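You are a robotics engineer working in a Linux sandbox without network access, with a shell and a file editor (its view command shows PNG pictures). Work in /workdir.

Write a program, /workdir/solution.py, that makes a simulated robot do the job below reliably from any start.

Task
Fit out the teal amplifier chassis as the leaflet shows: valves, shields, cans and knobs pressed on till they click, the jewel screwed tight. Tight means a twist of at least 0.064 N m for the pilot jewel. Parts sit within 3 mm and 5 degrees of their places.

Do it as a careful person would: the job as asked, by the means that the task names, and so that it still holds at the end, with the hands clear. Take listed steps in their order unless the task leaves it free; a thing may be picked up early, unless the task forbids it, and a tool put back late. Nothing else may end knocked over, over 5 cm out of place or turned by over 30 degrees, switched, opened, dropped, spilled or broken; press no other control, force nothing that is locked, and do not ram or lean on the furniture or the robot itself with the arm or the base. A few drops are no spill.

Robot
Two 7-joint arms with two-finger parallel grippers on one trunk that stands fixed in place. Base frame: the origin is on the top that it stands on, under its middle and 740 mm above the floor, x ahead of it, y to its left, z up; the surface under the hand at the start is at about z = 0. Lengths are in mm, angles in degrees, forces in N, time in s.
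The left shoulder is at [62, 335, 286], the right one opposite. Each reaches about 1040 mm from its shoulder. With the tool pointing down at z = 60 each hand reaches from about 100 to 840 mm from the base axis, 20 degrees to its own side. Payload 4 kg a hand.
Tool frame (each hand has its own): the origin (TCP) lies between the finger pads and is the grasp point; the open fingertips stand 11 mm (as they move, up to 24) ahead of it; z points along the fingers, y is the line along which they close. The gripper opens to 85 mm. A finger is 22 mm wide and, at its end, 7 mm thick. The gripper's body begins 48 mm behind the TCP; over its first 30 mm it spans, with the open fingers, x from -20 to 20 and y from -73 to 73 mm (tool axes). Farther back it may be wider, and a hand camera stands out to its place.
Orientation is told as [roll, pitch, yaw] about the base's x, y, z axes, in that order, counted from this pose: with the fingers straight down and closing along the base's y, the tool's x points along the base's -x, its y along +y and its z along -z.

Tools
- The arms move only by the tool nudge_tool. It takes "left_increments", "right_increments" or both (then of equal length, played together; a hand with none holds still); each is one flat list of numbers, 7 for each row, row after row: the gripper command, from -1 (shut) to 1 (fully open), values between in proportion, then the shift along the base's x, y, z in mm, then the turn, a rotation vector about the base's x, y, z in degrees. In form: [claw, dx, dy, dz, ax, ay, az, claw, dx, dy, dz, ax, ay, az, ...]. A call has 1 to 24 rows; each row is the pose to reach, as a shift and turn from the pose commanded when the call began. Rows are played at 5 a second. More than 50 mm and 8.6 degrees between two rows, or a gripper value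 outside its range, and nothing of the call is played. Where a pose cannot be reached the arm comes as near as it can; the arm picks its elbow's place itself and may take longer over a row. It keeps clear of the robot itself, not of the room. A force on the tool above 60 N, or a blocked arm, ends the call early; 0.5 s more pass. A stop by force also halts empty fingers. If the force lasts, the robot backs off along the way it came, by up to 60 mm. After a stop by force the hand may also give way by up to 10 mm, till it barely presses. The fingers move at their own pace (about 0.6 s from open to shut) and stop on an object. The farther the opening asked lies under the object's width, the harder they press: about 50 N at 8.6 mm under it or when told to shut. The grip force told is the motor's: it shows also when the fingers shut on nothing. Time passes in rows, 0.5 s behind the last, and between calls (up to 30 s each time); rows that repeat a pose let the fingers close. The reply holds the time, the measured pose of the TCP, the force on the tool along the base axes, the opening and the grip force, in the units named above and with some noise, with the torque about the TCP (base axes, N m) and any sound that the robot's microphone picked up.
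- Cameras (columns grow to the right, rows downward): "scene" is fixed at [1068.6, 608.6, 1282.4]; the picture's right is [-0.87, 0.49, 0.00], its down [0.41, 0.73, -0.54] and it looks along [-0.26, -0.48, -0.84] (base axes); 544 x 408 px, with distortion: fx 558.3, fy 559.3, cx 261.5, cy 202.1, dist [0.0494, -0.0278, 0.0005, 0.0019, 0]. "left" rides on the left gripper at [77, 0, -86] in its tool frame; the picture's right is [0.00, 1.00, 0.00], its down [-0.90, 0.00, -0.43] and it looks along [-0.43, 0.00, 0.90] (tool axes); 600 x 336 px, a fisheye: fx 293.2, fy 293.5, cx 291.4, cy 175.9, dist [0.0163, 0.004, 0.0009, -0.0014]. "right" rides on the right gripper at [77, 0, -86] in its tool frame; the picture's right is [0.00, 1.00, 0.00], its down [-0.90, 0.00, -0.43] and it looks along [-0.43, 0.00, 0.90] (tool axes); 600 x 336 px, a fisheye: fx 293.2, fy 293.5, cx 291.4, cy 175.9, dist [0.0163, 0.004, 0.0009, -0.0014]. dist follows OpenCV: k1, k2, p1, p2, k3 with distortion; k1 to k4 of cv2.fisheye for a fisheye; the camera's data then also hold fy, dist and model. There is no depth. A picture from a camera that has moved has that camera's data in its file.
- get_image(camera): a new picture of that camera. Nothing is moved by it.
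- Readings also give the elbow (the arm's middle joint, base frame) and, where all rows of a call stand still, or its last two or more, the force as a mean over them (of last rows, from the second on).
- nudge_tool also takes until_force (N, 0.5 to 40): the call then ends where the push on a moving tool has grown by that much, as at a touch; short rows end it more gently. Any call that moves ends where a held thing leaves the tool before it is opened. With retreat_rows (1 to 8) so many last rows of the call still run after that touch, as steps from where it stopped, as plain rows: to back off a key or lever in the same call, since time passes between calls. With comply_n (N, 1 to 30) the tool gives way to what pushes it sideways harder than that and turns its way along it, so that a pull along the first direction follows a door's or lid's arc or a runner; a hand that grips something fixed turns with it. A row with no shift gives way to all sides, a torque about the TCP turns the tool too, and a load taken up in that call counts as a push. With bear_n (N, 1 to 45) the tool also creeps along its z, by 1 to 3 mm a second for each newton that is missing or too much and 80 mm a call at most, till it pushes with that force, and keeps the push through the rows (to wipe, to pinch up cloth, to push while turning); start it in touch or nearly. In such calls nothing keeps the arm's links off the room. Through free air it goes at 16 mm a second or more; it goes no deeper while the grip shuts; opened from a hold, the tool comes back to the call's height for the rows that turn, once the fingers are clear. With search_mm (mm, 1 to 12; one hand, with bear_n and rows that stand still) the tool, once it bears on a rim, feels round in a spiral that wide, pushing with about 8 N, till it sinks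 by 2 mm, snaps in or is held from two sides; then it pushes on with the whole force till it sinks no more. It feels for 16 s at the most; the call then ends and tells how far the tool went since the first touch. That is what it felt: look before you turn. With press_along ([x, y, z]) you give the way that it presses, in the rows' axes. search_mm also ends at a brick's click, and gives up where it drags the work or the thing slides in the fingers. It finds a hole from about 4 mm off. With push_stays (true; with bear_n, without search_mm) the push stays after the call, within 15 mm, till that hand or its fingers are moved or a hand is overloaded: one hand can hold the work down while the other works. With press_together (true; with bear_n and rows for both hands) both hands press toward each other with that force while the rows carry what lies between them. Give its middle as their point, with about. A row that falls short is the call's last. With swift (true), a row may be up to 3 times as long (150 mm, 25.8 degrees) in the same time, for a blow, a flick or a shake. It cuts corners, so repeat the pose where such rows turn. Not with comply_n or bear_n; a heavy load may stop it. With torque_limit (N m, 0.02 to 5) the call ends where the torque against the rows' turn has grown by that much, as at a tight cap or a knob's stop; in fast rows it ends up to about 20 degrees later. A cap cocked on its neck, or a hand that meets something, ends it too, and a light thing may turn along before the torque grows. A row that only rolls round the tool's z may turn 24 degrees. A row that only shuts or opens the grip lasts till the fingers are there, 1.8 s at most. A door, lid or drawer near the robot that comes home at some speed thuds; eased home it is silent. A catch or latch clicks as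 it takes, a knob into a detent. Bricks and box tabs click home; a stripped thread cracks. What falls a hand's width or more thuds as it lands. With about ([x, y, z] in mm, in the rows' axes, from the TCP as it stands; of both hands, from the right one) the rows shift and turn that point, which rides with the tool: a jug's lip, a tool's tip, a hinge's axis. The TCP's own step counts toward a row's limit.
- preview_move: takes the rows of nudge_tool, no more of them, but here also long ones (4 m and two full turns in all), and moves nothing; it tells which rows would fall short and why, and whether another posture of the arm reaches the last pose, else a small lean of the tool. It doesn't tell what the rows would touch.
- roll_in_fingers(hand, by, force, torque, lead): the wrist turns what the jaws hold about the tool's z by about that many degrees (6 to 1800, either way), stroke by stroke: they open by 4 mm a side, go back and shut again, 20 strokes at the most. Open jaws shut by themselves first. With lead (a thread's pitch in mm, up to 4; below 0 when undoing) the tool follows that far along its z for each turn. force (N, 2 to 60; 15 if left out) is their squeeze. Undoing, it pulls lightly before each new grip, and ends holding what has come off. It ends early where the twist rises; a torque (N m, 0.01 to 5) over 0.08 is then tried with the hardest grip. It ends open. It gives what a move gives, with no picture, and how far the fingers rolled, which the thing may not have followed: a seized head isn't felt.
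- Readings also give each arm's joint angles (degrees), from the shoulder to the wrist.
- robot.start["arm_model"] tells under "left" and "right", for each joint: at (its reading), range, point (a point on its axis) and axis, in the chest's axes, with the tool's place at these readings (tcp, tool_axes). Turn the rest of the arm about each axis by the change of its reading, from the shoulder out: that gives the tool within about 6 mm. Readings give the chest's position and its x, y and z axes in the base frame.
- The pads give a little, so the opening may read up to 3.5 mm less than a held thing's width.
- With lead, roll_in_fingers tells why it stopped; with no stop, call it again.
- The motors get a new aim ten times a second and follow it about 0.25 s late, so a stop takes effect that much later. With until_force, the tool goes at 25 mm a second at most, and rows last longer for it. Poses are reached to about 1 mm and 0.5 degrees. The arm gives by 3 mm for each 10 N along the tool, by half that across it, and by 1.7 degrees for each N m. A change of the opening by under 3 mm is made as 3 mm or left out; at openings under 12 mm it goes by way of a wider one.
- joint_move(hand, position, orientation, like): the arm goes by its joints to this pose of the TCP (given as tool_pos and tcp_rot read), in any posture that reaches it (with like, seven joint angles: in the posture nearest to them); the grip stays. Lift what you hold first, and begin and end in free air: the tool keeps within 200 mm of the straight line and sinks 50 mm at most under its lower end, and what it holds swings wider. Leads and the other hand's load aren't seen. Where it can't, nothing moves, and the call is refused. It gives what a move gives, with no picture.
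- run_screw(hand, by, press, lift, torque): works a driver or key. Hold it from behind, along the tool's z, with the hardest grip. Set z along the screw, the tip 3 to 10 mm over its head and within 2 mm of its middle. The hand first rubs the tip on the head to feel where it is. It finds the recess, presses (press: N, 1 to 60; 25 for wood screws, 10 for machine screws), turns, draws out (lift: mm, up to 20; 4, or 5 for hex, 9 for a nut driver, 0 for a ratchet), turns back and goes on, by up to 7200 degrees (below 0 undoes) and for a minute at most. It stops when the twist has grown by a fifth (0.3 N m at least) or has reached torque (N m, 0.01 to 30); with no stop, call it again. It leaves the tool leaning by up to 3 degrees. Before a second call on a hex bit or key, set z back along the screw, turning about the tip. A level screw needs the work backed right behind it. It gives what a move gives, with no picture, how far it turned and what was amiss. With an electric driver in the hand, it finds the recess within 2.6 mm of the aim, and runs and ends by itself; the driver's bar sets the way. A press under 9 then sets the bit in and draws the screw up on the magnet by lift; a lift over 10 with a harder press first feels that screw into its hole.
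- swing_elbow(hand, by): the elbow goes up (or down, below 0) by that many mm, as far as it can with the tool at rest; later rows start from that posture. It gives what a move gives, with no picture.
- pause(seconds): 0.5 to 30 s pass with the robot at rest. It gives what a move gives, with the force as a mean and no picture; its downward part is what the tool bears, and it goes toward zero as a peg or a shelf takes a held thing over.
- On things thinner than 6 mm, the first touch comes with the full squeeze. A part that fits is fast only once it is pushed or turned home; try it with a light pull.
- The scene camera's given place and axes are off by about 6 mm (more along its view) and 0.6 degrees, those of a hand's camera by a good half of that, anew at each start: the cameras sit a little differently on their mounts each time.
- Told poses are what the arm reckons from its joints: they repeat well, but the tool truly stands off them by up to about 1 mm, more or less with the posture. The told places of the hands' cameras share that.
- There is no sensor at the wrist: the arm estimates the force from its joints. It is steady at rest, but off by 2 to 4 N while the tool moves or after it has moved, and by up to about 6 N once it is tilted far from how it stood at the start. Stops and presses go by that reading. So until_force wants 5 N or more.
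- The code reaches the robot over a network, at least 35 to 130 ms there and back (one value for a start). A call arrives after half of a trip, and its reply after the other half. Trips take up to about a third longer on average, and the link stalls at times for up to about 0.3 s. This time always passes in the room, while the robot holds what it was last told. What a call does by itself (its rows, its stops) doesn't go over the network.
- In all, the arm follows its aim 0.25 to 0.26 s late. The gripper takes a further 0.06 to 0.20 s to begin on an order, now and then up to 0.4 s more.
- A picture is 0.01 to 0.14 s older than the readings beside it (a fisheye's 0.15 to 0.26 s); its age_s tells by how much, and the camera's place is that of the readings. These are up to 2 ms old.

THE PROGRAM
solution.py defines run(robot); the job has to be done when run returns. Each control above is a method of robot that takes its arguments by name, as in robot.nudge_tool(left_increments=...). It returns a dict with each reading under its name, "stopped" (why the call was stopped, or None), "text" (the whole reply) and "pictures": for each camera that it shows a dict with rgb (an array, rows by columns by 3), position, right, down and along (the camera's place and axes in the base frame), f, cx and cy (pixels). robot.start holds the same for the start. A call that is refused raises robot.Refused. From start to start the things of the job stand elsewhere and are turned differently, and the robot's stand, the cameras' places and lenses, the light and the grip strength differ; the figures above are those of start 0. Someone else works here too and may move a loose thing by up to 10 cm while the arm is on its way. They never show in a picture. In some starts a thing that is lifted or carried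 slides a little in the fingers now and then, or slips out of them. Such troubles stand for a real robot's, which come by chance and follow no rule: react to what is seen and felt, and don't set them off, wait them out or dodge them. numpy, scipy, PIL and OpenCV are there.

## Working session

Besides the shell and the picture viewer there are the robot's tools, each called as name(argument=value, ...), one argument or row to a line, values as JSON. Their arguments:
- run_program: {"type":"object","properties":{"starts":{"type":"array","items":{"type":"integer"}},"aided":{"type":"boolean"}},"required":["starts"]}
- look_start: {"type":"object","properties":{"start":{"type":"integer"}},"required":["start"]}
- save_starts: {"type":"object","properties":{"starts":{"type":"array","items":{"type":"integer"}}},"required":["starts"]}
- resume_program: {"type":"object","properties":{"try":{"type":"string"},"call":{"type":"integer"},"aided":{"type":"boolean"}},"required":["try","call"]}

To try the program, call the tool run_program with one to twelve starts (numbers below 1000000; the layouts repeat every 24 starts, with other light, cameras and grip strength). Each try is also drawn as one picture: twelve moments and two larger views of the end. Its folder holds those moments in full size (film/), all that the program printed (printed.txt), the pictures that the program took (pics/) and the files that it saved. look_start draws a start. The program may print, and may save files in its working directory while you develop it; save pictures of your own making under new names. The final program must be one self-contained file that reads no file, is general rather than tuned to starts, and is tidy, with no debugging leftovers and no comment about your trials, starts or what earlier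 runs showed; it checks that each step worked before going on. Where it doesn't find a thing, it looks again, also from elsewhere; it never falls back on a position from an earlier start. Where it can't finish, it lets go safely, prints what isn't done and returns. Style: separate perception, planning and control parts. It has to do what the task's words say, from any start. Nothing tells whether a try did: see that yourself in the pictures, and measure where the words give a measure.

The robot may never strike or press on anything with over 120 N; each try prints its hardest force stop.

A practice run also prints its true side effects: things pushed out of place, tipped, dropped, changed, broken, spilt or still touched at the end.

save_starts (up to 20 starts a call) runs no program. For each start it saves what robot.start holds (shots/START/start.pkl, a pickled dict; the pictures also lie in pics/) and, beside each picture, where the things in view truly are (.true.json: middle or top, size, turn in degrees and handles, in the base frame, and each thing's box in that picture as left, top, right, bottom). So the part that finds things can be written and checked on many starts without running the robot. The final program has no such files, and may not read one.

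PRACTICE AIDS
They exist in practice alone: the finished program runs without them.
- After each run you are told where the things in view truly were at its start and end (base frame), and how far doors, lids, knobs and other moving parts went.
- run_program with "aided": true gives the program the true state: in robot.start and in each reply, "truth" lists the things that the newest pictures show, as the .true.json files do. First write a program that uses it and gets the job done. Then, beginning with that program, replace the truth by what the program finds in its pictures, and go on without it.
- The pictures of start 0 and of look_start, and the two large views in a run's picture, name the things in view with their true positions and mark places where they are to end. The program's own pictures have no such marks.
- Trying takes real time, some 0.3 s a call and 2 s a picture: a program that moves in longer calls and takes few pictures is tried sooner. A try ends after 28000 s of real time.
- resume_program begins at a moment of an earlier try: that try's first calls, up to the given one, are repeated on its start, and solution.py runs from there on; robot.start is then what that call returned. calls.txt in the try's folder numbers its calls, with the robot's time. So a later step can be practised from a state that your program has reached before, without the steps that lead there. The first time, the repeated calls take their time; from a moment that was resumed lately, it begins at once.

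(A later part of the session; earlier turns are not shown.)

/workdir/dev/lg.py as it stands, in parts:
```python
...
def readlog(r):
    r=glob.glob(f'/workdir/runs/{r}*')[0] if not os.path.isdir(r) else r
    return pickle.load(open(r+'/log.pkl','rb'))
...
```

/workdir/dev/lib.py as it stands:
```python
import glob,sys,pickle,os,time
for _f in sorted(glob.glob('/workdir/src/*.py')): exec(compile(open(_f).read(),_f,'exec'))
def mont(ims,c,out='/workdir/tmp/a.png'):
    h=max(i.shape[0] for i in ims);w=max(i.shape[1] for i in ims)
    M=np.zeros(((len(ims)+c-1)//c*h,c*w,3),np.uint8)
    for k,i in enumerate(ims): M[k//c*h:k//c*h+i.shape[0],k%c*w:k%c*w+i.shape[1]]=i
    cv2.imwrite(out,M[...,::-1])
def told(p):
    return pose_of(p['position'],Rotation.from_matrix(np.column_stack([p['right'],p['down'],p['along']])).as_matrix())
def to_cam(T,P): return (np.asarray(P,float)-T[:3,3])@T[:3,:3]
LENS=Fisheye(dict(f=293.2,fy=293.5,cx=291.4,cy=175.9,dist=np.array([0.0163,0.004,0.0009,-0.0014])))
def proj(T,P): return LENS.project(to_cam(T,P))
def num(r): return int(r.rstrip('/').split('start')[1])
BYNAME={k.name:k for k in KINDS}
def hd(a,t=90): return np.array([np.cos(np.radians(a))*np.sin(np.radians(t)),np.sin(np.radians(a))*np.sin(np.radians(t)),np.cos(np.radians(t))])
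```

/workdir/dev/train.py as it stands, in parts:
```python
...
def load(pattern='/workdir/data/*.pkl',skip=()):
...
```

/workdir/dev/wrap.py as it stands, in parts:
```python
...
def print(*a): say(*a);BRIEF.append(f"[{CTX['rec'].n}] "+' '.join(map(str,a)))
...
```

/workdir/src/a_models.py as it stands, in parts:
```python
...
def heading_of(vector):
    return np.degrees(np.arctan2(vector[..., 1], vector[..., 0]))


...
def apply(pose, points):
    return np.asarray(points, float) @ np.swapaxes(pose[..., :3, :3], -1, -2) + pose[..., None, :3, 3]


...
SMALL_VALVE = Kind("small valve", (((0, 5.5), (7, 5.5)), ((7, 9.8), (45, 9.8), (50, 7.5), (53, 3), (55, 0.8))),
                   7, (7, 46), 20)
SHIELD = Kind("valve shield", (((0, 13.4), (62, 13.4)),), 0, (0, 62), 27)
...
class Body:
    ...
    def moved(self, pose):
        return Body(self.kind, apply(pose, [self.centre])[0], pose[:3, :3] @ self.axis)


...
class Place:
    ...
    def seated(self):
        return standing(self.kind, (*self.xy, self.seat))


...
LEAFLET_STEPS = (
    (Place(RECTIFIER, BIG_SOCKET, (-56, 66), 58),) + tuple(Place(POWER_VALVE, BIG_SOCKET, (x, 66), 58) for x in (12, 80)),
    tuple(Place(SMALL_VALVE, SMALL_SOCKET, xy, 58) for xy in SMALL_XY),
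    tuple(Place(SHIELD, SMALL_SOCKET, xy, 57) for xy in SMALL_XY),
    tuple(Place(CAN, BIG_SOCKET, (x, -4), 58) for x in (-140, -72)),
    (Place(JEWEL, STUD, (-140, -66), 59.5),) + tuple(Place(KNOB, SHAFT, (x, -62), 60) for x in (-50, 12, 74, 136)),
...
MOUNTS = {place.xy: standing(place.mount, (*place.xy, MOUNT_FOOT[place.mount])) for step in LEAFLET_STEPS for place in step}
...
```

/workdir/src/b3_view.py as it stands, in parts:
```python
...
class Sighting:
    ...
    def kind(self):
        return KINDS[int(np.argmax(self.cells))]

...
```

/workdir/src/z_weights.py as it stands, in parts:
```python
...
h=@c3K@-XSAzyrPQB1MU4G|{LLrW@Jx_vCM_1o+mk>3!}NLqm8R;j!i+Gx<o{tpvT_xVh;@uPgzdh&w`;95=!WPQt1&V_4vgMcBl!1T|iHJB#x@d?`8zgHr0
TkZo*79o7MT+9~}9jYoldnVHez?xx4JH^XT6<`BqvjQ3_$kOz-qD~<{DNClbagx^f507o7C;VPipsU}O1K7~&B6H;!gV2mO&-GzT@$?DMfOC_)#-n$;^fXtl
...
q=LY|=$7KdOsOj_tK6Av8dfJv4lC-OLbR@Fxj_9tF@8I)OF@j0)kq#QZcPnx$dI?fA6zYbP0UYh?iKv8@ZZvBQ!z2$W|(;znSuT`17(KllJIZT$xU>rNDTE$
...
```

```bash
cd /workdir && ls runs/027_start52 runs/027_start52/film | head -40; cat runs/027_start52/trace.txt | cut -c1-260 | sed -n 1,140p
```

```text
runs/027_start52:
cal.pkl
calls.txt
film
film.png
log.pkl
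pics
printed.txt
solution.py
trace.txt

runs/027_start52/film:
00_0s.png
01_57s.png
02_131s.png
03_218s.png
04_351s.png
05_543s.png
06_880s.png
07_1092s.png
08_1346s.png
09_1662s.png
10_2048s.png
11_2485s.png
[56 t115]   survey 16 0
[90 t202] chassis [594.6, 0.6] -65.0 53 16
[97 t226] PICK left power valve [524.0, 270.0, 61.0] err [-1.5, 0.4, 1.1] tilt 0/0 sure 3.6 lean 30 grip 30 merit 12.2 -> SEAT
[110 t260]   held err [0.1, -1.3, 3.8] tilt 0/1 | seen foot moved [-0.5, -0.0, 0.1] 0 ev 52
[112 t263]   held err [0.0, -0.6, -0.2] tilt 0/0 | seen foot moved [-0.1, 0.0, -0.1] 0 ev 63
[123 t276]   pushes 3 [80.9,67.5,62.6]@16/4 [81.0,67.3,57.7]@18/2S [81.0,67.3,57.7]@18/2S
[134 t307] PICK right power valve [461.0, -394.0, 19.0] err [-1.4, -1.2, 0.5] tilt 90/91 sure 3.8 lean 33 grip 60 merit 6.5 -> SEAT
[146 t333]   held err [-0.7, 1.3, -1.1] tilt 0/2 | seen foot moved [0.7, 0.0, -0.7] 1 ev 47
[149 t337]   held err [0.1, 1.5, -0.9] tilt 0/1 | seen foot moved [-0.5, 0.0, -0.5] 1 ev 61
[159 t349]   pushes 3 [12.0,66.7,62.0]@14/2 [12.1,67.1,57.3]@17/2S [12.1,67.1,57.3]@17/2S
[167 t367] PICK right rectifier valve [683.0, -306.0, 28.0] err [-1.2, -1.3, 0.0] tilt 90/91 sure 3.5 lean 33 grip 60 merit 6.6 -> SEAT
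[178 t392]   held err [-0.7, 0.4, 2.2] tilt 0/2 | seen foot moved [-0.4, 0.0, 1.3] 1 ev 51
[180 t395]   held err [-0.4, 0.6, 1.7] tilt 0/2 | seen foot moved [-0.9, -0.0, 1.0] 1 ev 67
[190 t407]   pushes 3 [-56.0,67.0,64.2]@16/3 [-55.7,69.0,59.8]@17/3S [-55.7,69.0,59.8]@17/3S
[203 t435] PICK left small valve [718.0, 360.0, 22.0] err [-1.3, 0.7, -0.0] tilt 90/90 sure 3.6 lean 45 grip 45 merit 9.1 -> SEAT
[215 t463]   held err [0.5, 0.3, 0.9] tilt 0/0 | seen
[217 t466]   held err [-0.2, 0.0, 1.4] tilt 0/0 | seen foot moved [-1.0, -0.0, 0.2] 0 ev 40
[226 t477]   pushes 3 [124.7,3.0,62.3]@16/4 [124.6,3.4,59.0]@18/4S [124.6,3.4,59.0]@18/4S
[234 t494] PICK left small valve [734.0, 257.0, 22.0] err [-0.4, -0.3, -0.0] tilt 90/90 sure 3.8 lean 0 grip 90 merit 5.3 -> ('LIE', [729.0, 129.0, 22.0])
[244 t518]   held err [0.4, 0.4, -0.2] tilt 90/90 | seen foot moved [-0.2, 0.0, 0.1] 0 ev 44
[256 t543] PICK left small valve [729.0, 129.0, 22.0] err [-0.9, 0.5, -0.0] tilt 90/90 sure 3.6 lean 60 grip 30 merit 9.4 -> SEAT
[267 t567]   held err [0.1, -0.3, 0.7] tilt 0/0 | seen
[269 t571]   held err [0.4, -0.5, 1.2] tilt 0/1 | seen
[277 t580]   pushes 3 [63.1,3.8,58.7]@10/2S [63.1,3.8,58.7]@10/2S [63.1,3.8,58.7]@10/2S
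[301 t632] PICK left small valve [489.0, 414.0, 14.0] err [-0.1, 1.0, -0.2] tilt 99/101 sure 3.6 lean 39 grip 60 merit 5.4 -> ('UP', [684.0, 205.0, 40.0])
[314 t662]   held err [-0.1, 0.9, 1.0] tilt 0/2 | seen foot moved [0.9, 0.0, -0.4] 0 ev 47
[385 t811]   survey 16 5
[394 t839] PICK left small valve [684.0, 205.0, 40.0] err [0.0, 0.0, 0.0] tilt 0/0 sure 1.0 lean 0 grip 0 merit 13.4 -> SEAT
[405 t861]   held err [-0.0, -0.3, 0.4] tilt 0/0 | seen
[407 t864]   held err [0.4, -0.4, -0.1] tilt 0/0 | seen
[415 t874]   pushes 3 [0.9,3.6,62.0]@15/1 [0.9,3.6,58.0]@14/2S [0.9,3.6,58.0]@14/2S
[437 t929] PICK left valve shield [639.0, 293.0, 25.0] err [-1.8, 0.7, 0.5] tilt 90/90 sure 2.4 lean 30 grip 60 merit 11.0 -> SEAT
[446 t950] valve shield: the part slipped out
[446 t950]   RECOVER [('left', 'stopped in row 8 (left hand): the held thing left the tool; the commanded pose is now the measured one', 'heard: thud'), ('right', None, 'heard: snap')]
[504 t1066]   survey 16 6
[516 t1105] PICK left valve shield [651.0, 278.0, 25.0] err [-1.3, 0.4, 0.5] tilt 90/90 sure 2.0 lean 30 grip 60 merit 11.1 -> SEAT
[528 t1131]   held err [-1.5, 0.1, 0.9] tilt 0/1 | seen
[530 t1134]   held err [-1.1, -0.3, 0.3] tilt 0/0 | seen
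[540 t1148]   pushes 2 [125.6,2.7,58.3]@14/6 [125.1,2.9,57.3]@22/8S
[555 t1187] PICK right valve shield [672.0, -400.0, 13.0] err [-0.5, -0.2, 0.5] tilt 90/90 sure 3.0 lean 45 grip 45 merit 7.9 -> SEAT
[566 t1215] valve shield: the arm fell short
[566 t1215]   RECOVER [('left', None, 'heard: snap')]
[571 t1232]   held err [0.2, 0.5, 0.2] tilt 0/1 | seen foot moved [-0.6, -0.0, -0.4] 0 ev 34
[585 t1263] PICK right valve shield [683.0, -231.0, 43.0] err [-1.4, 0.1, -0.0] tilt 0/0 sure 3.6 lean 0 grip 0 merit 13.8 -> SEAT
[596 t1287]   held err [1.4, 0.7, -0.0] tilt 0/0 | seen
[598 t1290]   held err [1.1, 0.6, 0.4] tilt 0/0 | seen
[652 t1353]   pushes 8 [62.0,3.1,65.0]@14/3 [61.9,2.9,65.1]@16/5 [62.2,2.1,64.9]@14/6 [61.8,2.1,64.9]@17/5 [61.9,1.8,64.8]@17/6 [61.9,1.3,64.9]@15/6 [61.6,0.8,64.7]@16/6 [61.3,0.2,64.7]@16/5
[655 t1356]   held err [1.4, 0.3, -0.2] tilt 0/3 | seen
[657 t1359]   held err [1.7, -0.1, 0.4] tilt 0/3 | seen
[658 t1361] valve shield: something is in the part's way
[658 t1361]   RECOVER [('right', "stopped in row 6 (right hand): the force on the tool changed by as much as was asked; the commanded pose now lies on the row's line, as far along as the tool got", '')]
[661 t1367]   held err [0.5, -1.3, 0.2] tilt 0/3 | seen foot moved [-0.1, 0.0, -0.1] 0 ev 16
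[676 t1397] PICK right valve shield [683.0, -231.0, 43.0] err [-1.1, -0.3, -0.0] tilt 0/0 sure 3.5 lean 0 grip 0 merit 13.4 -> SEAT
[689 t1428]   held err [-1.2, 0.9, -0.2] tilt 0/0 | seen
[691 t1431]   held err [-1.6, 0.6, -0.4] tilt 0/0 | seen
[700 t1444]   pushes 2 [-0.4,2.5,57.9]@16/6 [-0.7,1.6,57.0]@20/7S
[725 t1512] PICK left valve shield [535.0, 321.0, 25.0] err [-1.7, 0.3, 0.5] tilt 90/90 sure 1.8 lean 33 grip 60 merit 7.9 -> SEAT
[735 t1533]   held err [1.9, -0.5, 0.7] tilt 0/1 | seen
[737 t1535]   held err [1.4, -0.6, 1.1] tilt 0/1 | seen
[788 t1596]   pushes 8 [63.1,2.2,66.0]@15/6 [61.4,2.0,65.4]@16/5 [63.2,1.8,65.3]@14/5 [63.2,1.8,65.2]@16/5 [62.5,4.0,65.2]@16/5 [61.5,2.1,65.3]@16/6 [63.6,3.6,58.7]@16/4 [63.5,3.7,57.4]@24/7S
[797 t1618] PICK right capacitor can [560.0, -281.0, 28.0] err [-0.2, 0.3, -0.2] tilt 90/91 sure 3.8 lean 47 grip 45 merit 7.8 -> SEAT
[809 t1643]   held err [-0.1, 0.3, 0.4] tilt 0/1 | seen
[811 t1646]   held err [-0.3, 0.2, 0.4] tilt 0/1 | seen
[841 t1681]   pushes 6 [-71.7,-2.5,59.7]@14/5 [-71.6,-2.4,59.6]@26/5 [-70.2,-8.0,69.6]@14/5 [-71.5,-2.1,60.0]@16/3 [-71.7,-2.4,59.5]@28/4 [-71.5,-2.4,58.3]@32/6S
[863 t1735] PICK right capacitor can [736.0, -402.0, 16.0] err [-0.7, 0.8, -0.2] tilt 90/91 sure 3.6 lean 15 grip 90 merit 0.9 -> ('LIE', [699.0, -336.0, 28.0])
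[872 t1751]   held err [0.2, 0.3, 0.2] tilt 90/90 | seen foot moved [0.0, 0.0, 0.0] 0 ev 70
[882 t1768] PICK right capacitor can [698.0, -336.0, 28.0] err [-1.3, 0.2, -0.2] tilt 90/91 sure 3.6 lean 0 grip 90 merit 6.8 -> ('LIE', [684.0, -291.0, 28.0])
[891 t1783]   held err [-0.7, 1.3, 0.4] tilt 90/91 | seen foot moved [0.0, -0.0, -0.0] 0 ev 41
[902 t1802] PICK right capacitor can [684.0, -293.0, 28.0] err [-0.7, -0.5, -0.2] tilt 90/91 sure 3.7 lean 45 grip 45 merit 10.7 -> SEAT
[912 t1822]   held err [-0.5, 0.8, -1.3] tilt 0/1 | seen
[914 t1825]   held err [-0.4, 0.9, -0.4] tilt 0/1 | seen foot moved [-0.9, 0.0, -0.6] 0 ev 37
[924 t1837]   pushes 3 [-140.0,-2.0,58.5]@15/3 [-139.9,-2.8,57.4]@18/4S [-139.9,-2.8,57.4]@18/4S
[934 t1858] PICK right control knob [764.0, -257.0, 22.0] err [-2.0, -0.6, -0.0] tilt 0/0 sure 3.8 lean 15 grip 15 merit 12.9 -> SEAT
[944 t1877]   held err [2.1, 1.2, -0.2] tilt 0/0 | seen foot moved [-0.3, -0.0, -0.8] 0 ev 23
[947 t1881]   held err [1.4, 1.0, -0.6] tilt 0/1 | seen
[958 t1899]   pushes 3 [135.9,-61.7,71.6]@15/4 spiral[136.8,-59.2,61.9] [136.6,-58.9,59.8]@25/5S
[969 t1933] PICK left control knob [650.0, 405.0, 10.0] err [-0.8, 0.1, -0.0] tilt 0/0 sure 3.7 lean 0 grip 0 merit 12.6 -> SEAT
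[979 t1954]   held err [0.4, -0.2, -0.4] tilt 0/1 | seen
[981 t1958]   held err [-0.2, -0.1, -0.0] tilt 0/0 | seen
[995 t1974]   pushes 2 [75.1,-61.2,61.1]@15/4 [75.2,-60.7,59.1]@37/6S
[1006 t2002] PICK right control knob [813.0, -309.0, 15.0] err [-1.5, -0.1, -0.4] tilt 27/31 sure 3.5 lean 18 grip 45 merit 9.1 -> ('UP', [714.0, -216.0, 22.0])
[1015 t2018]   held err [-1.1, -0.4, -1.0] tilt 0/4 | seen foot moved [0.1, 0.0, -0.6] 1 ev 39
[1027 t2041] PICK right control knob [713.0, -216.0, 22.0] err [-0.8, -0.1, -0.0] tilt 0/0 sure 3.7 lean 0 grip 0 merit 13.3 -> SEAT
[1038 t2065]   held err [0.8, 0.6, -0.1] tilt 0/0 | seen
[1040 t2068]   held err [0.9, -0.3, 0.5] tilt 0/0 | seen foot moved [-0.1, 0.0, -0.3] 0 ev 18
[1051 t2081]   pushes 2 [12.1,-59.5,61.3]@15/3 [12.5,-60.0,59.9]@32/7S
[1073 t2131] PICK left control knob [581.0, 440.0, 12.0] err [0.0, 0.0, 0.0] tilt 169/169 sure 1.0 lean 19 grip 150 merit 4.8 -> ('LIE', [669.0, 354.0, 24.0])
[1083 t2151]   held err [-1.1, -1.0, 0.0] tilt 90/101 | seen foot moved [-0.8, 0.0, -1.1] 0 ev 30
[1093 t2168] PICK left control knob [673.0, 361.0, 24.0] err [-0.2, 0.5, -0.0] tilt 90/93 sure 0.9 lean 33 grip 60 merit 5.9 -> SEAT
[1104 t2190]   held err [0.3, 0.8, -0.9] tilt 0/2 | seen foot moved [-0.0, 0.0, 0.4] 1 ev 52
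[1106 t2193]   held err [-0.2, 0.6, -1.1] tilt 0/2 | seen foot moved [-0.6, 0.0, 0.5] 0 ev 41
[1117 t2207]   pushes 2 [-49.4,-60.5,59.9]@16/3 [-51.0,-62.5,55.6]@24/8S
[1127 t2235] PICK right pilot jewel [512.0, -385.0, 11.0]  sure 3.2 lean 0 grip 0 merit 11.3 -> SEAT
[1138 t2259]   held  | seen foot moved [0.1, -0.0, 0.5] 0 ev 25
[1140 t2263]   held  | seen foot moved [0.2, 0.0, 1.2] 0 ev 27
[1151 t2276]   pushes 1 [-141.8,-68.2,57.2]@17/5
[1183 t2442]   rolls 13 1054.0 [(63.0, 11), (1.0, 12)]
[1201 t2485] All parts are fitted.
[1201 t2485] cpu 148 calls 1201 pics 291 MB 338
```

```bash
cd /workdir/dev && cat > ../tmp/fin.py <<'EOF'
"""fin.py glob: last true state of each part near its seat"""
import sys;sys.path.insert(0,'/workdir/dev')
from lg import *
for r in sorted(glob.glob(f'/workdir/runs/{sys.argv[1]}*')):
    if not os.path.exists(r+'/log.pkl'): continue
    D=readlog(r);L=D['log'];ch=[e for e in L if 'pic' in e][-1]['chassis'];out=[]
    for st in LEAFLET_STEPS:
        for p in st:
            c=p.seated.moved(ch).centre;h=None;mx=0
            for e in L:
                for t in e['r'].get('truth',[]):
                    if t['name']==p.kind.name and np.linalg.norm(t['centre']-c)<8: h=(e['n'],t);
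            out.append(f"{p.kind.name.split()[-1][:3] if p.kind is not SMALL_VALVE else 'SV'}:"+(f"{np.linalg.norm((h[1]['centre']-c)[:2]):.0f}/{h[1]['centre'][2]-c[2]:.0f}/{h[1]['tilt']}" if h else '-'))
    print(r[-11:],*out)
EOF
python3 ../tmp/fin.py 027; tail -2 ../nets/n6.log
```

```text
027_start48 val:1/1/0 val:1/1/0 val:1/1/0 SV:1/1/0 SV:1/1/0 SV:0/1/1 shi:1/0/0 shi:1/0/0 shi:0/0/0 can:1/1/0 can:0/1/0 jew:- kno:1/0/0 kno:1/0/0 kno:1/0/0 kno:1/0/0
027_start49 val:2/0/0 val:2/0/0 val:1/0/0 SV:1/0/0 SV:1/0/1 SV:1/0/1 shi:1/0/0 shi:1/0/0 shi:1/1/0 can:2/0/0 can:1/0/0 jew:- kno:1/0/0 kno:1/0/0 kno:0/0/0 kno:0/0/0
027_start50 val:1/1/0 val:1/1/0 val:1/1/0 SV:1/1/1 SV:1/1/0 SV:1/1/1 shi:1/0/0 shi:1/0/0 shi:1/0/0 can:0/1/0 can:0/1/0 jew:- kno:- kno:- kno:1/0/0 kno:1/0/0
027_start51 val:1/0/0 val:1/0/0 val:1/0/0 SV:1/0/0 SV:1/0/0 SV:1/0/0 shi:1/-0/0 shi:1/-0/0 shi:1/-0/0 can:2/0/0 can:1/0/0 jew:- kno:1/-0/0 kno:1/-0/0 kno:1/-0/0 kno:0/-0/0
027_start52 val:2/1/0 val:2/1/0 val:2/1/0 SV:2/1/0 SV:1/2/1 SV:1/1/0 shi:2/0/0 shi:1/0/0 shi:1/0/0 can:2/1/0 can:1/1/0 jew:- kno:2/0/0 kno:2/0/0 kno:1/0/0 kno:1/0/0
027_start53 val:2/1/0 val:1/1/0 val:1/1/0 SV:1/1/0 SV:2/1/1 SV:1/1/0 shi:1/0/0 shi:1/0/0 shi:1/0/0 can:2/1/0 can:1/1/0 jew:- kno:2/0/0 kno:1/0/0 kno:1/0/0 kno:1/0/0
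027_start54 val:- val:1/1/0 val:1/1/0 SV:- SV:- SV:- shi:- shi:- shi:- can:- can:- jew:- kno:- kno:- kno:- kno:-
027_start55 val:1/0/0 val:1/0/0 val:1/0/1 SV:- SV:- SV:1/0/0 shi:- shi:- shi:- can:- can:- jew:- kno:- kno:- kno:- kno:-
027_start56 val:1/1/1 val:1/1/0 val:1/1/0 SV:1/1/0 SV:- SV:- shi:- shi:- shi:- can:- can:- jew:- kno:- kno:- kno:- kno:-
027_start57 val:1/1/0 val:1/1/1 val:1/1/2 SV:1/1/0 SV:2/1/0 SV:1/1/2 shi:- shi:1/0/0 shi:1/0/0 can:- can:- jew:- kno:- kno:- kno:- kno:-
027_start58 val:1/0/0 val:1/0/0 val:1/0/0 SV:0/0/1 SV:1/0/1 SV:1/0/1 shi:0/0/0 shi:1/0/0 shi:1/0/0 can:1/0/0 can:1/0/0 jew:- kno:1/0/0 kno:1/0/0 kno:1/0/0 kno:1/0/0
027_start60 val:1/0/0 val:1/0/0 val:1/0/0 SV:1/0/0 SV:1/0/0 SV:1/2/1 shi:1/0/0 shi:1/0/0 shi:2/0/0 can:1/0/0 can:1/0/0 jew:- kno:1/0/0 kno:- kno:- kno:2/0/0
3250 1262 ce 0.8420 off 7.79 axis 0.438
3500 1342 ce 0.8424 off 7.75 axis 0.444
```

```bash
cd /workdir/dev && cat > ../tmp/sv.py <<'EOF'
import sys;sys.path.insert(0,'/workdir/dev')
from lg import *
D=readlog(sys.argv[1]);L=D['log'];ch=[e for e in L if 'pic' in e][-1]['chassis'];p=LEAFLET_STEPS[1][int(sys.argv[2])];c=p.seated.moved(ch).centre;last=None
for e in L:
    r=e['r'];h=[l for l in r['text'].splitlines() if l.startswith('heard')]
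    for t in r.get('truth',[]):
        if t['name']==p.kind.name and np.linalg.norm(t['centre']-c)<12:
            s=(tuple(t['centre']),t['tilt'])
            if s!=last or h:
                sh=[(q['centre'],q['tilt']) for q in r['truth'] if q['name']==SHIELD.name and np.linalg.norm((q['centre']-c)[:2])<12]
                print(e['n'],e['stack'].split('>')[-1],s,sh,h,r.get(e['side']+'_force'))
            last=s
EOF
python3 ../tmp/sv.py 027_start60 2 | cut -c1-170 | head -70; grep -n "shield" -A6 ../runs/027_start60/trace.txt | cut -c1-300 | head -60
```

```text
586 dab ((563.0, 84.0, 95.0), 0) [] [] [0.3, 1.9, 2.3]
587 dab ((563.0, 84.0, 92.0), 0) [] [] [-0.7, 1.7, 3.7]
588 dab ((563.0, 84.0, 91.0), 0) [] [] [-1.8, 1.7, 7.6]
589 dab ((563.0, 84.0, 90.0), 0) [] [] [-3.1, 2.0, 11.2]
590 dab ((563.0, 84.0, 89.0), 0) [] [] [-2.3, 2.1, 14.8]
592 dab ((563.0, 84.0, 86.0), 0) [] ['heard: snap'] [-2.4, 2.7, 18.6]
662 press_on ((563.0, 84.0, 86.0), 0) [] ['heard: snap'] [-1.4, -2.8, 22.3]
744 press_on ((563.0, 84.0, 86.0), 0) [] ['heard: snap'] [-2.9, -3.1, 23.4]
797 dab ((563.0, 84.0, 86.0), 1) [([561.0, 83.0, 99.0], 2)] [] [-0.1, -0.7, 0.1]
800 dab ((563.0, 84.0, 86.0), 0) [([561.0, 84.0, 96.0], 1)] [] [-2.8, 1.5, 14.1]
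802 dab ((563.0, 84.0, 86.0), 1) [([561.0, 84.0, 100.0], 2)] [] [2.1, -1.5, -1.8]
826 dab ((562.0, 84.0, 86.0), 2) [([561.0, 84.0, 99.0], 1)] [] [2.0, -1.9, -1.4]
829 dab ((563.0, 84.0, 86.0), 2) [([562.0, 83.0, 96.0], 1)] [] [-2.5, 1.6, 6.8]
839 dab ((562.0, 84.0, 86.0), 2) [([561.0, 83.0, 99.0], 1)] [] [2.6, -0.7, -1.2]
840 find_mouth ((562.0, 84.0, 86.0), 4) [([560.0, 83.0, 166.0], 1)] [] [0.8, -0.4, 0.5]
845 dab ((562.0, 84.0, 86.0), 3) [([562.0, 85.0, 100.0], 1)] [] [-0.3, -1.9, 0.7]
850 dab ((562.0, 84.0, 86.0), 4) [([562.0, 85.0, 100.0], 1)] [] [1.1, -4.9, -1.2]
854 dab ((562.0, 84.0, 86.0), 3) [([562.0, 85.0, 96.0], 0)] [] [-1.1, -1.2, 12.4]
856 dab ((562.0, 85.0, 86.0), 4) [([562.0, 86.0, 99.0], 1)] [] [0.5, -4.0, -1.3]
862 dab ((562.0, 85.0, 86.0), 5) [([561.0, 85.0, 99.0], 1)] [] [3.3, -2.3, -0.9]
863 dab ((562.0, 85.0, 86.0), 4) [([562.0, 84.0, 101.0], 1)] [] [-1.4, -1.2, -0.6]
865 dab ((562.0, 85.0, 86.0), 3) [([563.0, 84.0, 96.0], 1)] [] [-0.9, 0.5, 7.2]
869 dab ((563.0, 84.0, 86.0), 2) [([562.0, 82.0, 101.0], 1)] [] [1.5, -0.9, -0.5]
870 dab ((563.0, 83.0, 86.0), 2) [([562.0, 82.0, 96.0], 1)] [] [3.0, -1.2, 1.2]
873 dab ((562.0, 83.0, 86.0), 2) [([562.0, 81.0, 96.0], 1)] [] [0.5, -0.1, 15.6]
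874 dab ((562.0, 83.0, 86.0), 3) [([561.0, 82.0, 100.0], 2)] [] [1.0, -3.0, -0.7]
875 dab ((562.0, 83.0, 86.0), 2) [([563.0, 84.0, 100.0], 2)] [] [-0.8, -3.3, 0.4]
876 dab ((563.0, 83.0, 86.0), 2) [([563.0, 84.0, 96.0], 2)] [] [-0.1, -3.2, 3.1]
878 dab ((563.0, 84.0, 86.0), 2) [([564.0, 84.0, 96.0], 1)] [] [-2.7, -0.9, 14.4]
879 dab ((563.0, 84.0, 86.0), 1) [([564.0, 85.0, 96.0], 1)] [] [-2.9, -0.4, 17.5]
881 dab ((563.0, 84.0, 86.0), 2) [([561.0, 84.0, 100.0], 2)] [] [3.0, -2.6, -0.3]
886 dab ((561.0, 85.0, 86.0), 6) [([560.0, 84.0, 99.0], 2)] [] [4.3, -3.5, -3.1]
887 dab ((562.0, 84.0, 87.0), 3) [([562.0, 84.0, 101.0], 2)] [] [-1.5, -1.2, -1.1]
889 dab ((562.0, 84.0, 87.0), 2) [([563.0, 84.0, 93.0], 2)] [] [-0.6, -0.6, 0.4]
892 dab ((563.0, 84.0, 87.0), 2) [([564.0, 83.0, 89.0], 1)] [] [-2.9, 0.8, 13.2]
894 press_on ((563.0, 84.0, 87.0), 2) [([563.0, 84.0, 88.0], 0)] ['heard: snap'] [-5.4, 3.3, 25.7]
953 dab ((563.0, 84.0, 87.0), 2) [([563.0, 84.0, 88.0], 0)] ['heard: snap'] [-5.4, -0.6, 22.6]
1016 dab ((563.0, 84.0, 87.0), 1) [([563.0, 84.0, 88.0], 0)] [] [-1.3, -1.7, 12.2]
1021 press_on ((563.0, 84.0, 87.0), 1) [([563.0, 84.0, 88.0], 0)] ['heard: snap'] [-4.2, -1.7, 35.4]
1309 press_on ((563.0, 84.0, 87.0), 1) [([563.0, 84.0, 88.0], 0)] ['heard: snap'] [-1.3, -2.1, 22.8]
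1703 press_on ((563.0, 84.0, 87.0), 1) [([564.0, 84.0, 88.0], 0)] ['heard: snap'] [-4.6, 1.5, 31.6]
33:[614 t1314] PICK right valve shield [600.0, 286.0, 25.0] err [-0.3, 0.9, 0.5] tilt 90/90 sure 1.4 lean 30 grip 60 merit 9.3 -> SEAT
34-[628 t1350]   held err [-0.3, 0.0, -0.1] tilt 0/0 | seen
35-[630 t1352]   held err [-0.2, 0.1, -0.2] tilt 0/0 | seen
36-[663 t1392]   pushes 6 [0.1,1.6,64.4]@15/4 [0.2,2.3,64.6]@16/2 [-0.7,2.4,64.5]@14/4 [0.5,2.1,64.7]@15/4 [0.2,0.6,57.6]@17/2 [-0.1,0.6,56.7]@22/4S
37:[688 t1455] PICK left valve shield [637.0, 370.0, 13.0] err [0.3, 1.2, 0.5] tilt 90/90 sure 2.1 lean 0 grip 90 merit 4.7 -> ('LIE', [724.0, 201.0, 26.0])
38-[700 t1480]   held err [0.0, 0.1, -0.3] tilt 90/90 | seen foot moved [-1.3, -0.0, -0.2] 0 ev 19
39:[712 t1507] PICK right valve shield [723.0, 196.0, 25.0] err [-0.9, -0.7, 0.5] tilt 90/90 sure 0.2 lean 45 grip 45 merit 8.9 -> SEAT
40-[722 t1527]   held err [0.4, -0.7, 0.7] tilt 0/1 | seen
41-[724 t1530]   held err [-0.1, -0.8, 0.7] tilt 0/0 | seen foot moved [-0.1, -0.0, -0.1] 0 ev 19
42-[745 t1556]   pushes 4 [63.0,2.4,65.6]@16/4 [62.1,2.6,65.5]@16/5 [62.6,0.8,58.4]@16/2 [62.0,0.8,57.7]@22/6S
43:[755 t1580] PICK right valve shield [759.0, -444.0, 13.0] err [-1.1, -0.1, 0.5] tilt 90/90 sure 3.3 lean 15 grip 105 merit 5.3 -> ('LIE', [649.0, -309.0, 26.0])
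44-[766 t1605]   held err [0.9, -1.2, -0.0] tilt 90/90 | seen foot moved [0.2, 0.0, 0.8] 1 ev 45
45:[778 t1634] PICK left valve shield [644.0, -308.0, 25.0] err [0.2, 1.6, 0.5] tilt 90/90 sure 1.4 lean 30 grip 60 merit 9.1 -> SEAT
46-[788 t1652]   held err [0.4, 0.6, 1.2] tilt 0/1 | seen foot moved [-0.1, -0.0, 0.2] 0 ev 40
47-[790 t1654]   held err [0.4, 0.9, 1.3] tilt 0/1 | seen foot moved [1.7, -0.0, 0.9] 0 ev 48
48-[839 t1711]   pushes 8 [122.4,1.4,65.7]@18/5 [124.2,2.5,65.9]@16/3 [123.5,1.7,65.8]@17/4 [124.6,1.0,65.9]@16/4 [123.2,2.0,65.3]@16/4 [124.6,2.4,65.9]@18/5 [123.3,1.8,65.6]@16/3 [123.1,2.4,65.7]@17/4
49-[842 t1714]   held err [-0.3, 0.8, 1.1] tilt 0/1 | seen foot moved [0.0, 0.0, 0.1] 0 ev 24
50-[844 t1716]   held err [-0.2, 0.9, 0.3] tilt 0/1 | seen foot moved [1.3, 0.0, 0.6] 0 ev 39
51-[895 t1776]   pushes 9 [125.1,1.9,65.7]@17/4 [125.7,1.8,65.6]@16/4 [125.3,2.8,65.6]@16/3 .. [124.4,0.4,65.7]@17/4 [124.1,2.6,65.6]@15/2 [123.1,0.5,59.0]@14/2 [123.3,0.5,57.7]@27/6S
```

```bash
cd /workdir/dev && python3 ../tmp/sv.py 027_start52 1 | cut -c1-170 | head -90
```

```text
270 dab ((622.0, -54.0, 96.0), 0) [] [] [-0.3, -0.9, 0.1]
271 dab ((624.0, -54.0, 93.0), 0) [] [] [1.5, 1.1, 2.1]
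272 dab ((624.0, -54.0, 91.0), 0) [] [] [0.7, 1.1, 5.8]
274 dab ((624.0, -54.0, 89.0), 0) [] [] [-1.9, 2.7, 11.8]
276 dab ((624.0, -54.0, 86.0), 0) [] ['heard: snap'] [-0.7, 1.4, 10.5]
414 dab ((624.0, -54.0, 86.0), 0) [] ['heard: snap'] [-1.3, 1.5, 13.1]
446 travel ((624.0, -54.0, 86.0), 0) [] ['heard: thud'] [-0.7, 0.6, 0.6]
539 press_on ((624.0, -54.0, 86.0), 0) [] ['heard: snap'] [-4.4, 2.9, 21.1]
599 dab ((624.0, -55.0, 86.0), 1) [([622.0, -55.0, 101.0], 0)] [] [2.1, 1.7, 0.4]
604 dab ((623.0, -55.0, 86.0), 2) [([622.0, -55.0, 98.0], 0)] [] [4.0, 2.7, -1.1]
605 dab ((623.0, -55.0, 86.0), 3) [([622.0, -55.0, 101.0], 0)] [] [5.8, 2.2, -0.7]
611 dab ((622.0, -55.0, 86.0), 6) [([621.0, -55.0, 99.0], 0)] [] [6.5, 2.2, -2.3]
613 dab ((622.0, -56.0, 86.0), 6) [([621.0, -55.0, 99.0], 1)] [] [6.1, 2.6, 1.4]
618 dab ((622.0, -56.0, 86.0), 5) [([622.0, -56.0, 100.0], 0)] [] [8.2, 0.9, -1.3]
619 dab ((622.0, -55.0, 86.0), 6) [([621.0, -55.0, 100.0], 0)] [] [7.4, 1.1, 2.3]
624 dab ((621.0, -55.0, 86.0), 6) [([621.0, -55.0, 100.0], 0)] [] [9.4, 2.7, -1.7]
631 dab ((621.0, -56.0, 86.0), 6) [([621.0, -56.0, 100.0], 1)] [] [7.6, 4.1, -2.1]
632 dab ((621.0, -56.0, 86.0), 7) [([621.0, -56.0, 100.0], 1)] [] [9.2, 3.9, -2.9]
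639 dab ((620.0, -56.0, 87.0), 7) [([620.0, -56.0, 100.0], 2)] [] [10.3, 2.7, -4.4]
641 dab ((620.0, -55.0, 86.0), 7) [([620.0, -55.0, 96.0], 2)] [] [7.1, 2.3, 3.4]
644 dab ((620.0, -55.0, 86.0), 8) [([620.0, -55.0, 96.0], 2)] [] [5.0, 0.6, 12.0]
645 dab ((620.0, -55.0, 87.0), 8) [([619.0, -55.0, 101.0], 2)] [] [9.9, 3.3, -1.9]
653 find_mouth ((618.0, -55.0, 87.0), 11) [([614.0, -54.0, 165.0], 1)] [] [0.0, 0.0, -0.7]
658 dab ((619.0, -54.0, 87.0), 10) [([621.0, -55.0, 143.0], 3)] [] [-0.5, -1.1, 0.6]
695 dab ((619.0, -54.0, 87.0), 9) [] [] [-1.8, 2.4, 2.4]
699 press_on ((619.0, -54.0, 87.0), 9) [] ['heard: snap'] [-6.9, -2.0, 21.6]
738 dab ((622.0, -54.0, 87.0), 3) [([623.0, -54.0, 99.0], 3)] [] [2.7, 0.5, 0.4]
739 dab ((622.0, -55.0, 87.0), 2) [([623.0, -55.0, 96.0], 3)] [] [2.6, -0.7, 2.8]
743 dab ((622.0, -54.0, 87.0), 4) [([623.0, -54.0, 97.0], 3)] [] [5.5, -1.3, -0.9]
750 dab ((621.0, -54.0, 87.0), 6) [([621.0, -54.0, 99.0], 1)] [] [6.2, -1.0, -0.9]
751 dab ((621.0, -54.0, 87.0), 5) [([622.0, -55.0, 102.0], 0)] [] [1.0, 0.5, 0.8]
752 dab ((621.0, -55.0, 87.0), 5) [([622.0, -55.0, 99.0], 0)] [] [1.8, 0.2, 1.3]
753 dab ((622.0, -55.0, 87.0), 4) [([622.0, -55.0, 96.0], 0)] [] [1.9, 0.5, 2.9]
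757 dab ((621.0, -55.0, 87.0), 4) [([622.0, -55.0, 100.0], 0)] [] [2.4, 0.2, -0.1]
760 dab ((622.0, -55.0, 87.0), 4) [([622.0, -56.0, 96.0], 1)] [] [1.3, -0.2, 3.6]
765 dab ((623.0, -55.0, 87.0), 2) [([623.0, -53.0, 100.0], 0)] [] [1.9, -0.3, -0.1]
771 dab ((622.0, -54.0, 87.0), 3) [([623.0, -53.0, 99.0], 1)] [] [1.6, -1.1, 0.4]
778 dab ((621.0, -54.0, 87.0), 6) [([621.0, -54.0, 99.0], 0)] [] [3.5, -2.0, -0.4]
779 dab ((622.0, -55.0, 87.0), 4) [([622.0, -55.0, 99.0], 0)] [] [0.3, -0.5, -0.6]
780 dab ((622.0, -55.0, 87.0), 3) [([623.0, -55.0, 95.0], 0)] [] [0.9, -0.2, -0.4]
783 dab ((622.0, -55.0, 87.0), 2) [([624.0, -55.0, 89.0], 0)] [] [0.2, 0.6, 8.0]
786 press_on ((623.0, -55.0, 87.0), 2) [([624.0, -55.0, 89.0], 1)] [] [-5.1, 3.9, 20.2]
787 press_on ((623.0, -55.0, 87.0), 2) [([624.0, -55.0, 88.0], 0)] ['heard: snap'] [-5.6, 4.1, 23.6]
840 press_on ((623.0, -55.0, 87.0), 2) [([624.0, -55.0, 88.0], 0)] ['heard: snap'] [-3.7, -3.5, 32.0]
923 dab ((623.0, -55.0, 87.0), 2) [([624.0, -55.0, 88.0], 0)] ['heard: snap'] [-0.5, -1.8, 18.1]
957 press_on ((623.0, -55.0, 87.0), 2) [([624.0, -55.0, 88.0], 0)] ['heard: snap'] [-6.0, 0.3, 25.9]
994 press_on ((623.0, -55.0, 87.0), 2) [([624.0, -55.0, 88.0], 0)] ['heard: snap'] [-3.7, 2.9, 37.9]
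1050 press_on ((623.0, -55.0, 87.0), 2) [([624.0, -55.0, 88.0], 0)] ['heard: snap'] [-5.4, -4.3, 31.6]
1115 press_on ((619.0, -54.0, 89.0), 5) [([620.0, -54.0, 90.0], 3)] [] [-3.8, 1.5, 21.1]
1116 press_on ((619.0, -54.0, 89.0), 5) [([620.0, -55.0, 90.0], 3)] ['heard: snap'] [-5.1, 1.4, 25.8]
1117 let_go ((623.0, -55.0, 87.0), 2) [([624.0, -55.0, 88.0], 0)] [] [2.9, -2.6, 5.0]
1146 dab ((622.0, -55.0, 88.0), 3) [([623.0, -55.0, 89.0], 1)] [] [-3.8, -1.3, 12.9]
1147 dab ((621.0, -54.0, 89.0), 4) [([621.0, -55.0, 89.0], 2)] [] [-4.3, -1.5, 12.1]
1148 dab ((619.0, -54.0, 89.0), 5) [([620.0, -54.0, 90.0], 3)] [] [-5.1, -1.5, 12.3]
1151 let_go ((623.0, -54.0, 87.0), 2) [([624.0, -55.0, 88.0], 0)] [] [-0.7, 0.8, -0.1]
1163 screw_on ((623.0, -55.0, 87.0), 1) [([624.0, -55.0, 88.0], 0)] [] [0.1, -0.1, 1.7]
1167 screw_on ((624.0, -55.0, 87.0), 1) [([624.0, -55.0, 88.0], 0)] [] [0.4, -0.9, 0.8]
```

```bash
cd /workdir/dev && cat > ../tmp/ch.py <<'EOF'
import sys;sys.path.insert(0,'/workdir/dev')
from lg import *
S=pickle.load(open('/workdir/tmp/matshift.pkl','rb'))
for r in sorted(glob.glob('/workdir/runs/01[012]_*'),key=lambda r:int(r.split('start')[-1])):
    n=int(r.split('start')[-1]);c=pickle.load(open(r+'/cal.pkl','rb'))
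    ch=c['chassis'] if isinstance(c,dict) else c[1]
    b=np.array([640,10])+S[n][:2]
    P=apply(ch,[(x,y,0) for x in(-185,185) for y in (-100,100)])[:,:2]-b
    Q=apply(ch,[(*xy,0) for xy in MOUNTS])[:,:2]-b
    print(n,np.round(ch[:2,3]-b),round(heading_of(ch[:3,0])),'corner x',np.round(P[:,0].min()),np.round(P[:,0].max()),'mount x',np.round(Q[:,0].min()),np.round(Q[:,0].max()))
EOF
python3 ../tmp/ch.py
```

```text
0 [-11.  66.] 14 corner x -214.0 192.0 mount x -146.0 136.0
1 [-23. -62.] 180 corner x -209.0 162.0 mount x -159.0 117.0
2 [-5. 19.] 178 corner x -192.0 183.0 mount x -139.0 137.0
3 [ -9. -59.] -161 corner x -216.0 198.0 mount x -158.0 122.0
4 [-45. -10.] -65 corner x -214.0 124.0 mount x -164.0 49.0
5 [-37. -18.] -88 corner x -142.0 69.0 mount x -107.0 32.0
6 [-24.   0.] 90 corner x -125.0 76.0 mount x -90.0 42.0
7 [-24.  -2.] 90 corner x -124.0 76.0 mount x -90.0 42.0
8 [-24.   0.] 90 corner x -124.0 76.0 mount x -90.0 42.0
9 [  7. -40.] 1 corner x -180.0 194.0 mount x -133.0 144.0
10 [  6. -44.] -1 corner x -181.0 192.0 mount x -135.0 141.0
11 [-25.  -1.] 90 corner x -125.0 75.0 mount x -91.0 41.0
12 [-24.   0.] 90 corner x -124.0 76.0 mount x -90.0 42.0
13 [-58.  24.] -99 corner x -187.0 70.0 mount x -141.0 16.0
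14 [ 4. 24.] 79 corner x -129.0 138.0 mount x -71.0 91.0
15 [26. -8.] -91 corner x -78.0 129.0 mount x -39.0 93.0
16 [-17.  -5.] -168 corner x -219.0 185.0 mount x -163.0 119.0
17 [-23.  91.] -4 corner x -215.0 169.0 mount x -168.0 108.0
18 [-23.   0.] 90 corner x -123.0 77.0 mount x -89.0 43.0
19 [ 3. 65.] 175 corner x -190.0 196.0 mount x -127.0 148.0
20 [-54. -23.] -96 corner x -174.0 65.0 mount x -131.0 18.0
21 [-25.  -1.] 90 corner x -126.0 75.0 mount x -91.0 41.0
22 [ 25. -37.] 86 corner x -89.0 138.0 mount x -45.0 96.0
23 [-14.  18.] 66 corner x -180.0 153.0 mount x -97.0 98.0
```

View /workdir/runs/027_start52/film/11_2485s.png

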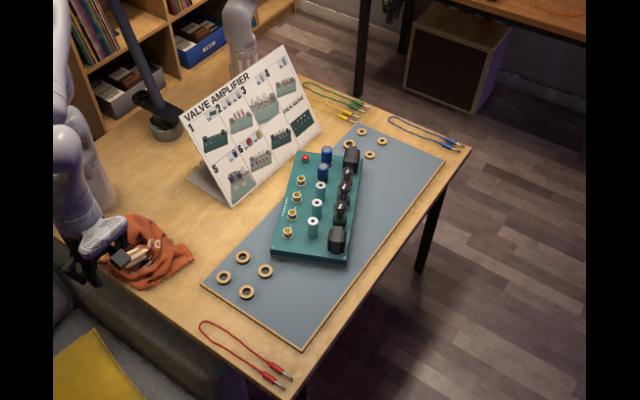

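```bash
cd /workdir && ls shots | head -30 | tr '\n' ' '; python3 - <<'EOF'
import json,glob
for n in range(24):
    for f in glob.glob(f'/workdir/shots/{n}/**/*scene*.true.json',recursive=True)[:1]:
        T=json.load(open(f));T=T if isinstance(T,list) else T.get('things',T)
        print(n,[{k:v for k,v in t.items() if k not in('box',)} for t in T if 'chassis' in t['name']])
EOF
```

```text
0 1 10 11 12 13 14 15 16 17 18 19 2 20 21 22 23 3 4 5 6 7 8 9 0 [{'name': 'valve amplifier chassis', 'centre': [580.0, 24.0, 62.0], 'size': [370.0, 200.0, 100.0], 'yaw': 13.0, 'tilt': 0, 'foot_top_z': [12.0, 112.0]}]
1 [{'name': 'valve amplifier chassis', 'centre': [565.0, -102.0, 62.0], 'size': [370.0, 200.0, 100.0], 'yaw': 180.0, 'tilt': 0, 'foot_top_z': [12.0, 112.0]}]
2 [{'name': 'valve amplifier chassis', 'centre': [687.0, 79.0, 62.0], 'size': [370.0, 200.0, 100.0], 'yaw': 178.0, 'tilt': 0, 'foot_top_z': [12.0, 112.0]}]
3 [{'name': 'valve amplifier chassis', 'centre': [630.0, -49.0, 62.0], 'size': [370.0, 200.0, 100.0], 'yaw': -161.0, 'tilt': 0, 'foot_top_z': [12.0, 112.0]}]
4 [{'name': 'valve amplifier chassis', 'centre': [596.0, 1.0, 62.0], 'size': [370.0, 200.0, 100.0], 'yaw': -65.0, 'tilt': 0, 'foot_top_z': [12.0, 112.0]}]
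5 [{'name': 'valve amplifier chassis', 'centre': [602.0, -9.0, 62.0], 'size': [370.0, 200.0, 100.0], 'yaw': -88.0, 'tilt': 0, 'foot_top_z': [12.0, 112.0]}]
6 [{'name': 'valve amplifier chassis', 'centre': [615.0, 10.0, 62.0], 'size': [370.0, 200.0, 100.0], 'yaw': 90.0, 'tilt': 0, 'foot_top_z': [12.0, 112.0]}]
7 [{'name': 'valve amplifier chassis', 'centre': [615.0, 60.0, 62.0], 'size': [370.0, 200.0, 100.0], 'yaw': 90.0, 'tilt': 0, 'foot_top_z': [12.0, 112.0]}]
8 [{'name': 'valve amplifier chassis', 'centre': [615.0, 10.0, 62.0], 'size': [370.0, 200.0, 100.0], 'yaw': 90.0, 'tilt': 0, 'foot_top_z': [12.0, 112.0]}]
9 [{'name': 'valve amplifier chassis', 'centre': [696.0, 21.0, 62.0], 'size': [370.0, 200.0, 100.0], 'yaw': 1.0, 'tilt': 0, 'foot_top_z': [12.0, 112.0]}]
10 [{'name': 'valve amplifier chassis', 'centre': [594.0, 17.0, 62.0], 'size': [370.0, 200.0, 100.0], 'yaw': -1.0, 'tilt': 0, 'foot_top_z': [12.0, 112.0]}]
11 [{'name': 'valve amplifier chassis', 'centre': [615.0, 10.0, 62.0], 'size': [370.0, 200.0, 100.0], 'yaw': 90.0, 'tilt': 0, 'foot_top_z': [12.0, 112.0]}]
12 [{'name': 'valve amplifier chassis', 'centre': [565.0, -40.0, 62.0], 'size': [370.0, 200.0, 100.0], 'yaw': 90.0, 'tilt': 0, 'foot_top_z': [12.0, 112.0]}]
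13 [{'name': 'valve amplifier chassis', 'centre': [533.0, -16.0, 62.0], 'size': [370.0, 200.0, 100.0], 'yaw': -99.0, 'tilt': 0, 'foot_top_z': [12.0, 112.0]}]
14 [{'name': 'valve amplifier chassis', 'centre': [595.0, -16.0, 62.0], 'size': [370.0, 200.0, 100.0], 'yaw': 79.0, 'tilt': 0, 'foot_top_z': [12.0, 112.0]}]
15 [{'name': 'valve amplifier chassis', 'centre': [666.0, 1.0, 62.0], 'size': [370.0, 200.0, 100.0], 'yaw': -91.0, 'tilt': 0, 'foot_top_z': [12.0, 112.0]}]
16 [{'name': 'valve amplifier chassis', 'centre': [674.0, 55.0, 62.0], 'size': [370.0, 200.0, 100.0], 'yaw': -168.0, 'tilt': 0, 'foot_top_z': [12.0, 112.0]}]
17 [{'name': 'valve amplifier chassis', 'centre': [567.0, 51.0, 62.0], 'size': [370.0, 200.0, 100.0], 'yaw': -4.0, 'tilt': 0, 'foot_top_z': [12.0, 112.0]}]
18 [{'name': 'valve amplifier chassis', 'centre': [615.0, 10.0, 62.0], 'size': [370.0, 200.0, 100.0], 'yaw': 90.0, 'tilt': 0, 'foot_top_z': [12.0, 112.0]}]
19 [{'name': 'valve amplifier chassis', 'centre': [644.0, 25.0, 62.0], 'size': [370.0, 200.0, 100.0], 'yaw': 175.0, 'tilt': 0, 'foot_top_z': [12.0, 112.0]}]
20 [{'name': 'valve amplifier chassis', 'centre': [535.0, -63.0, 62.0], 'size': [370.0, 200.0, 100.0], 'yaw': -96.0, 'tilt': 0, 'foot_top_z': [12.0, 112.0]}]
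21 [{'name': 'valve amplifier chassis', 'centre': [615.0, -40.0, 62.0], 'size': [370.0, 200.0, 100.0], 'yaw': 90.0, 'tilt': 0, 'foot_top_z': [12.0, 112.0]}]
22 [{'name': 'valve amplifier chassis', 'centre': [615.0, -77.0, 62.0], 'size': [370.0, 200.0, 100.0], 'yaw': 86.0, 'tilt': 0, 'foot_top_z': [12.0, 112.0]}]
23 [{'name': 'valve amplifier chassis', 'centre': [627.0, 27.0, 62.0], 'size': [370.0, 200.0, 100.0], 'yaw': 66.0, 'tilt': 0, 'foot_top_z': [12.0, 112.0]}]
```

```bash
cd /workdir/dev && cat > ../tmp/ct.py <<'EOF'
import sys;sys.path.insert(0,'/workdir/dev')
from lg import *
for r in sorted(glob.glob(f'/workdir/runs/{sys.argv[1]}*')):
    if not os.path.exists(r+'/log.pkl'): continue
    D=readlog(r);last=None;out=[]
    for e in D['log']:
        for t in e['r'].get('truth',[])[:1]:
            s=(tuple(map(int,t['centre'])),t['tilt'],t['yaw'])
            if s!=last and 'chassis' in t['name']: out.append(f"{e['n']}:{s[0]}t{s[1]}y{s[2]}".replace(' ',''))
            last=s
    print(r[-11:],len(out),*out[:1],*[o for o in out[1:] if 't0' not in o][:14],*out[-1:])
EOF
python3 ../tmp/ct.py 027
```

```text
027_start48 2 1:(580,24,62)t0y13.0 483:(581,24,62)t0y13.0
027_start49 2 1:(565,-102,62)t0y180.0 575:(566,-102,62)t0y180.0
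027_start50 5 1:(687,79,62)t0y178.0 1048:(688,78,62)t0y178.0
027_start51 2 1:(630,-49,62)t0y-161.0 938:(631,-49,62)t0y-161.0
027_start52 9 1:(596,1,62)t0y-65.0 1115:(593,1,63)t3y-65.0 1146:(595,1,62)t1y-65.0 1147:(594,1,62)t2y-65.0 1148:(594,1,63)t3y-65.0 1151:(596,1,62)t0y-65.0
027_start53 1 1:(602,-9,62)t0y-88.0 1:(602,-9,62)t0y-88.0
027_start54 1 1:(615,10,62)t0y90.0 1:(615,10,62)t0y90.0
027_start55 1 1:(615,60,62)t0y90.0 1:(615,60,62)t0y90.0
027_start56 1 1:(615,10,62)t0y90.0 1:(615,10,62)t0y90.0
027_start57 2 1:(696,21,62)t0y1.0 462:(697,21,62)t0y1.0
027_start58 3 1:(594,17,62)t0y-1.0 662:(595,18,62)t0y-1.0
027_start60 1 1:(565,-40,62)t0y90.0 1:(565,-40,62)t0y90.0
```

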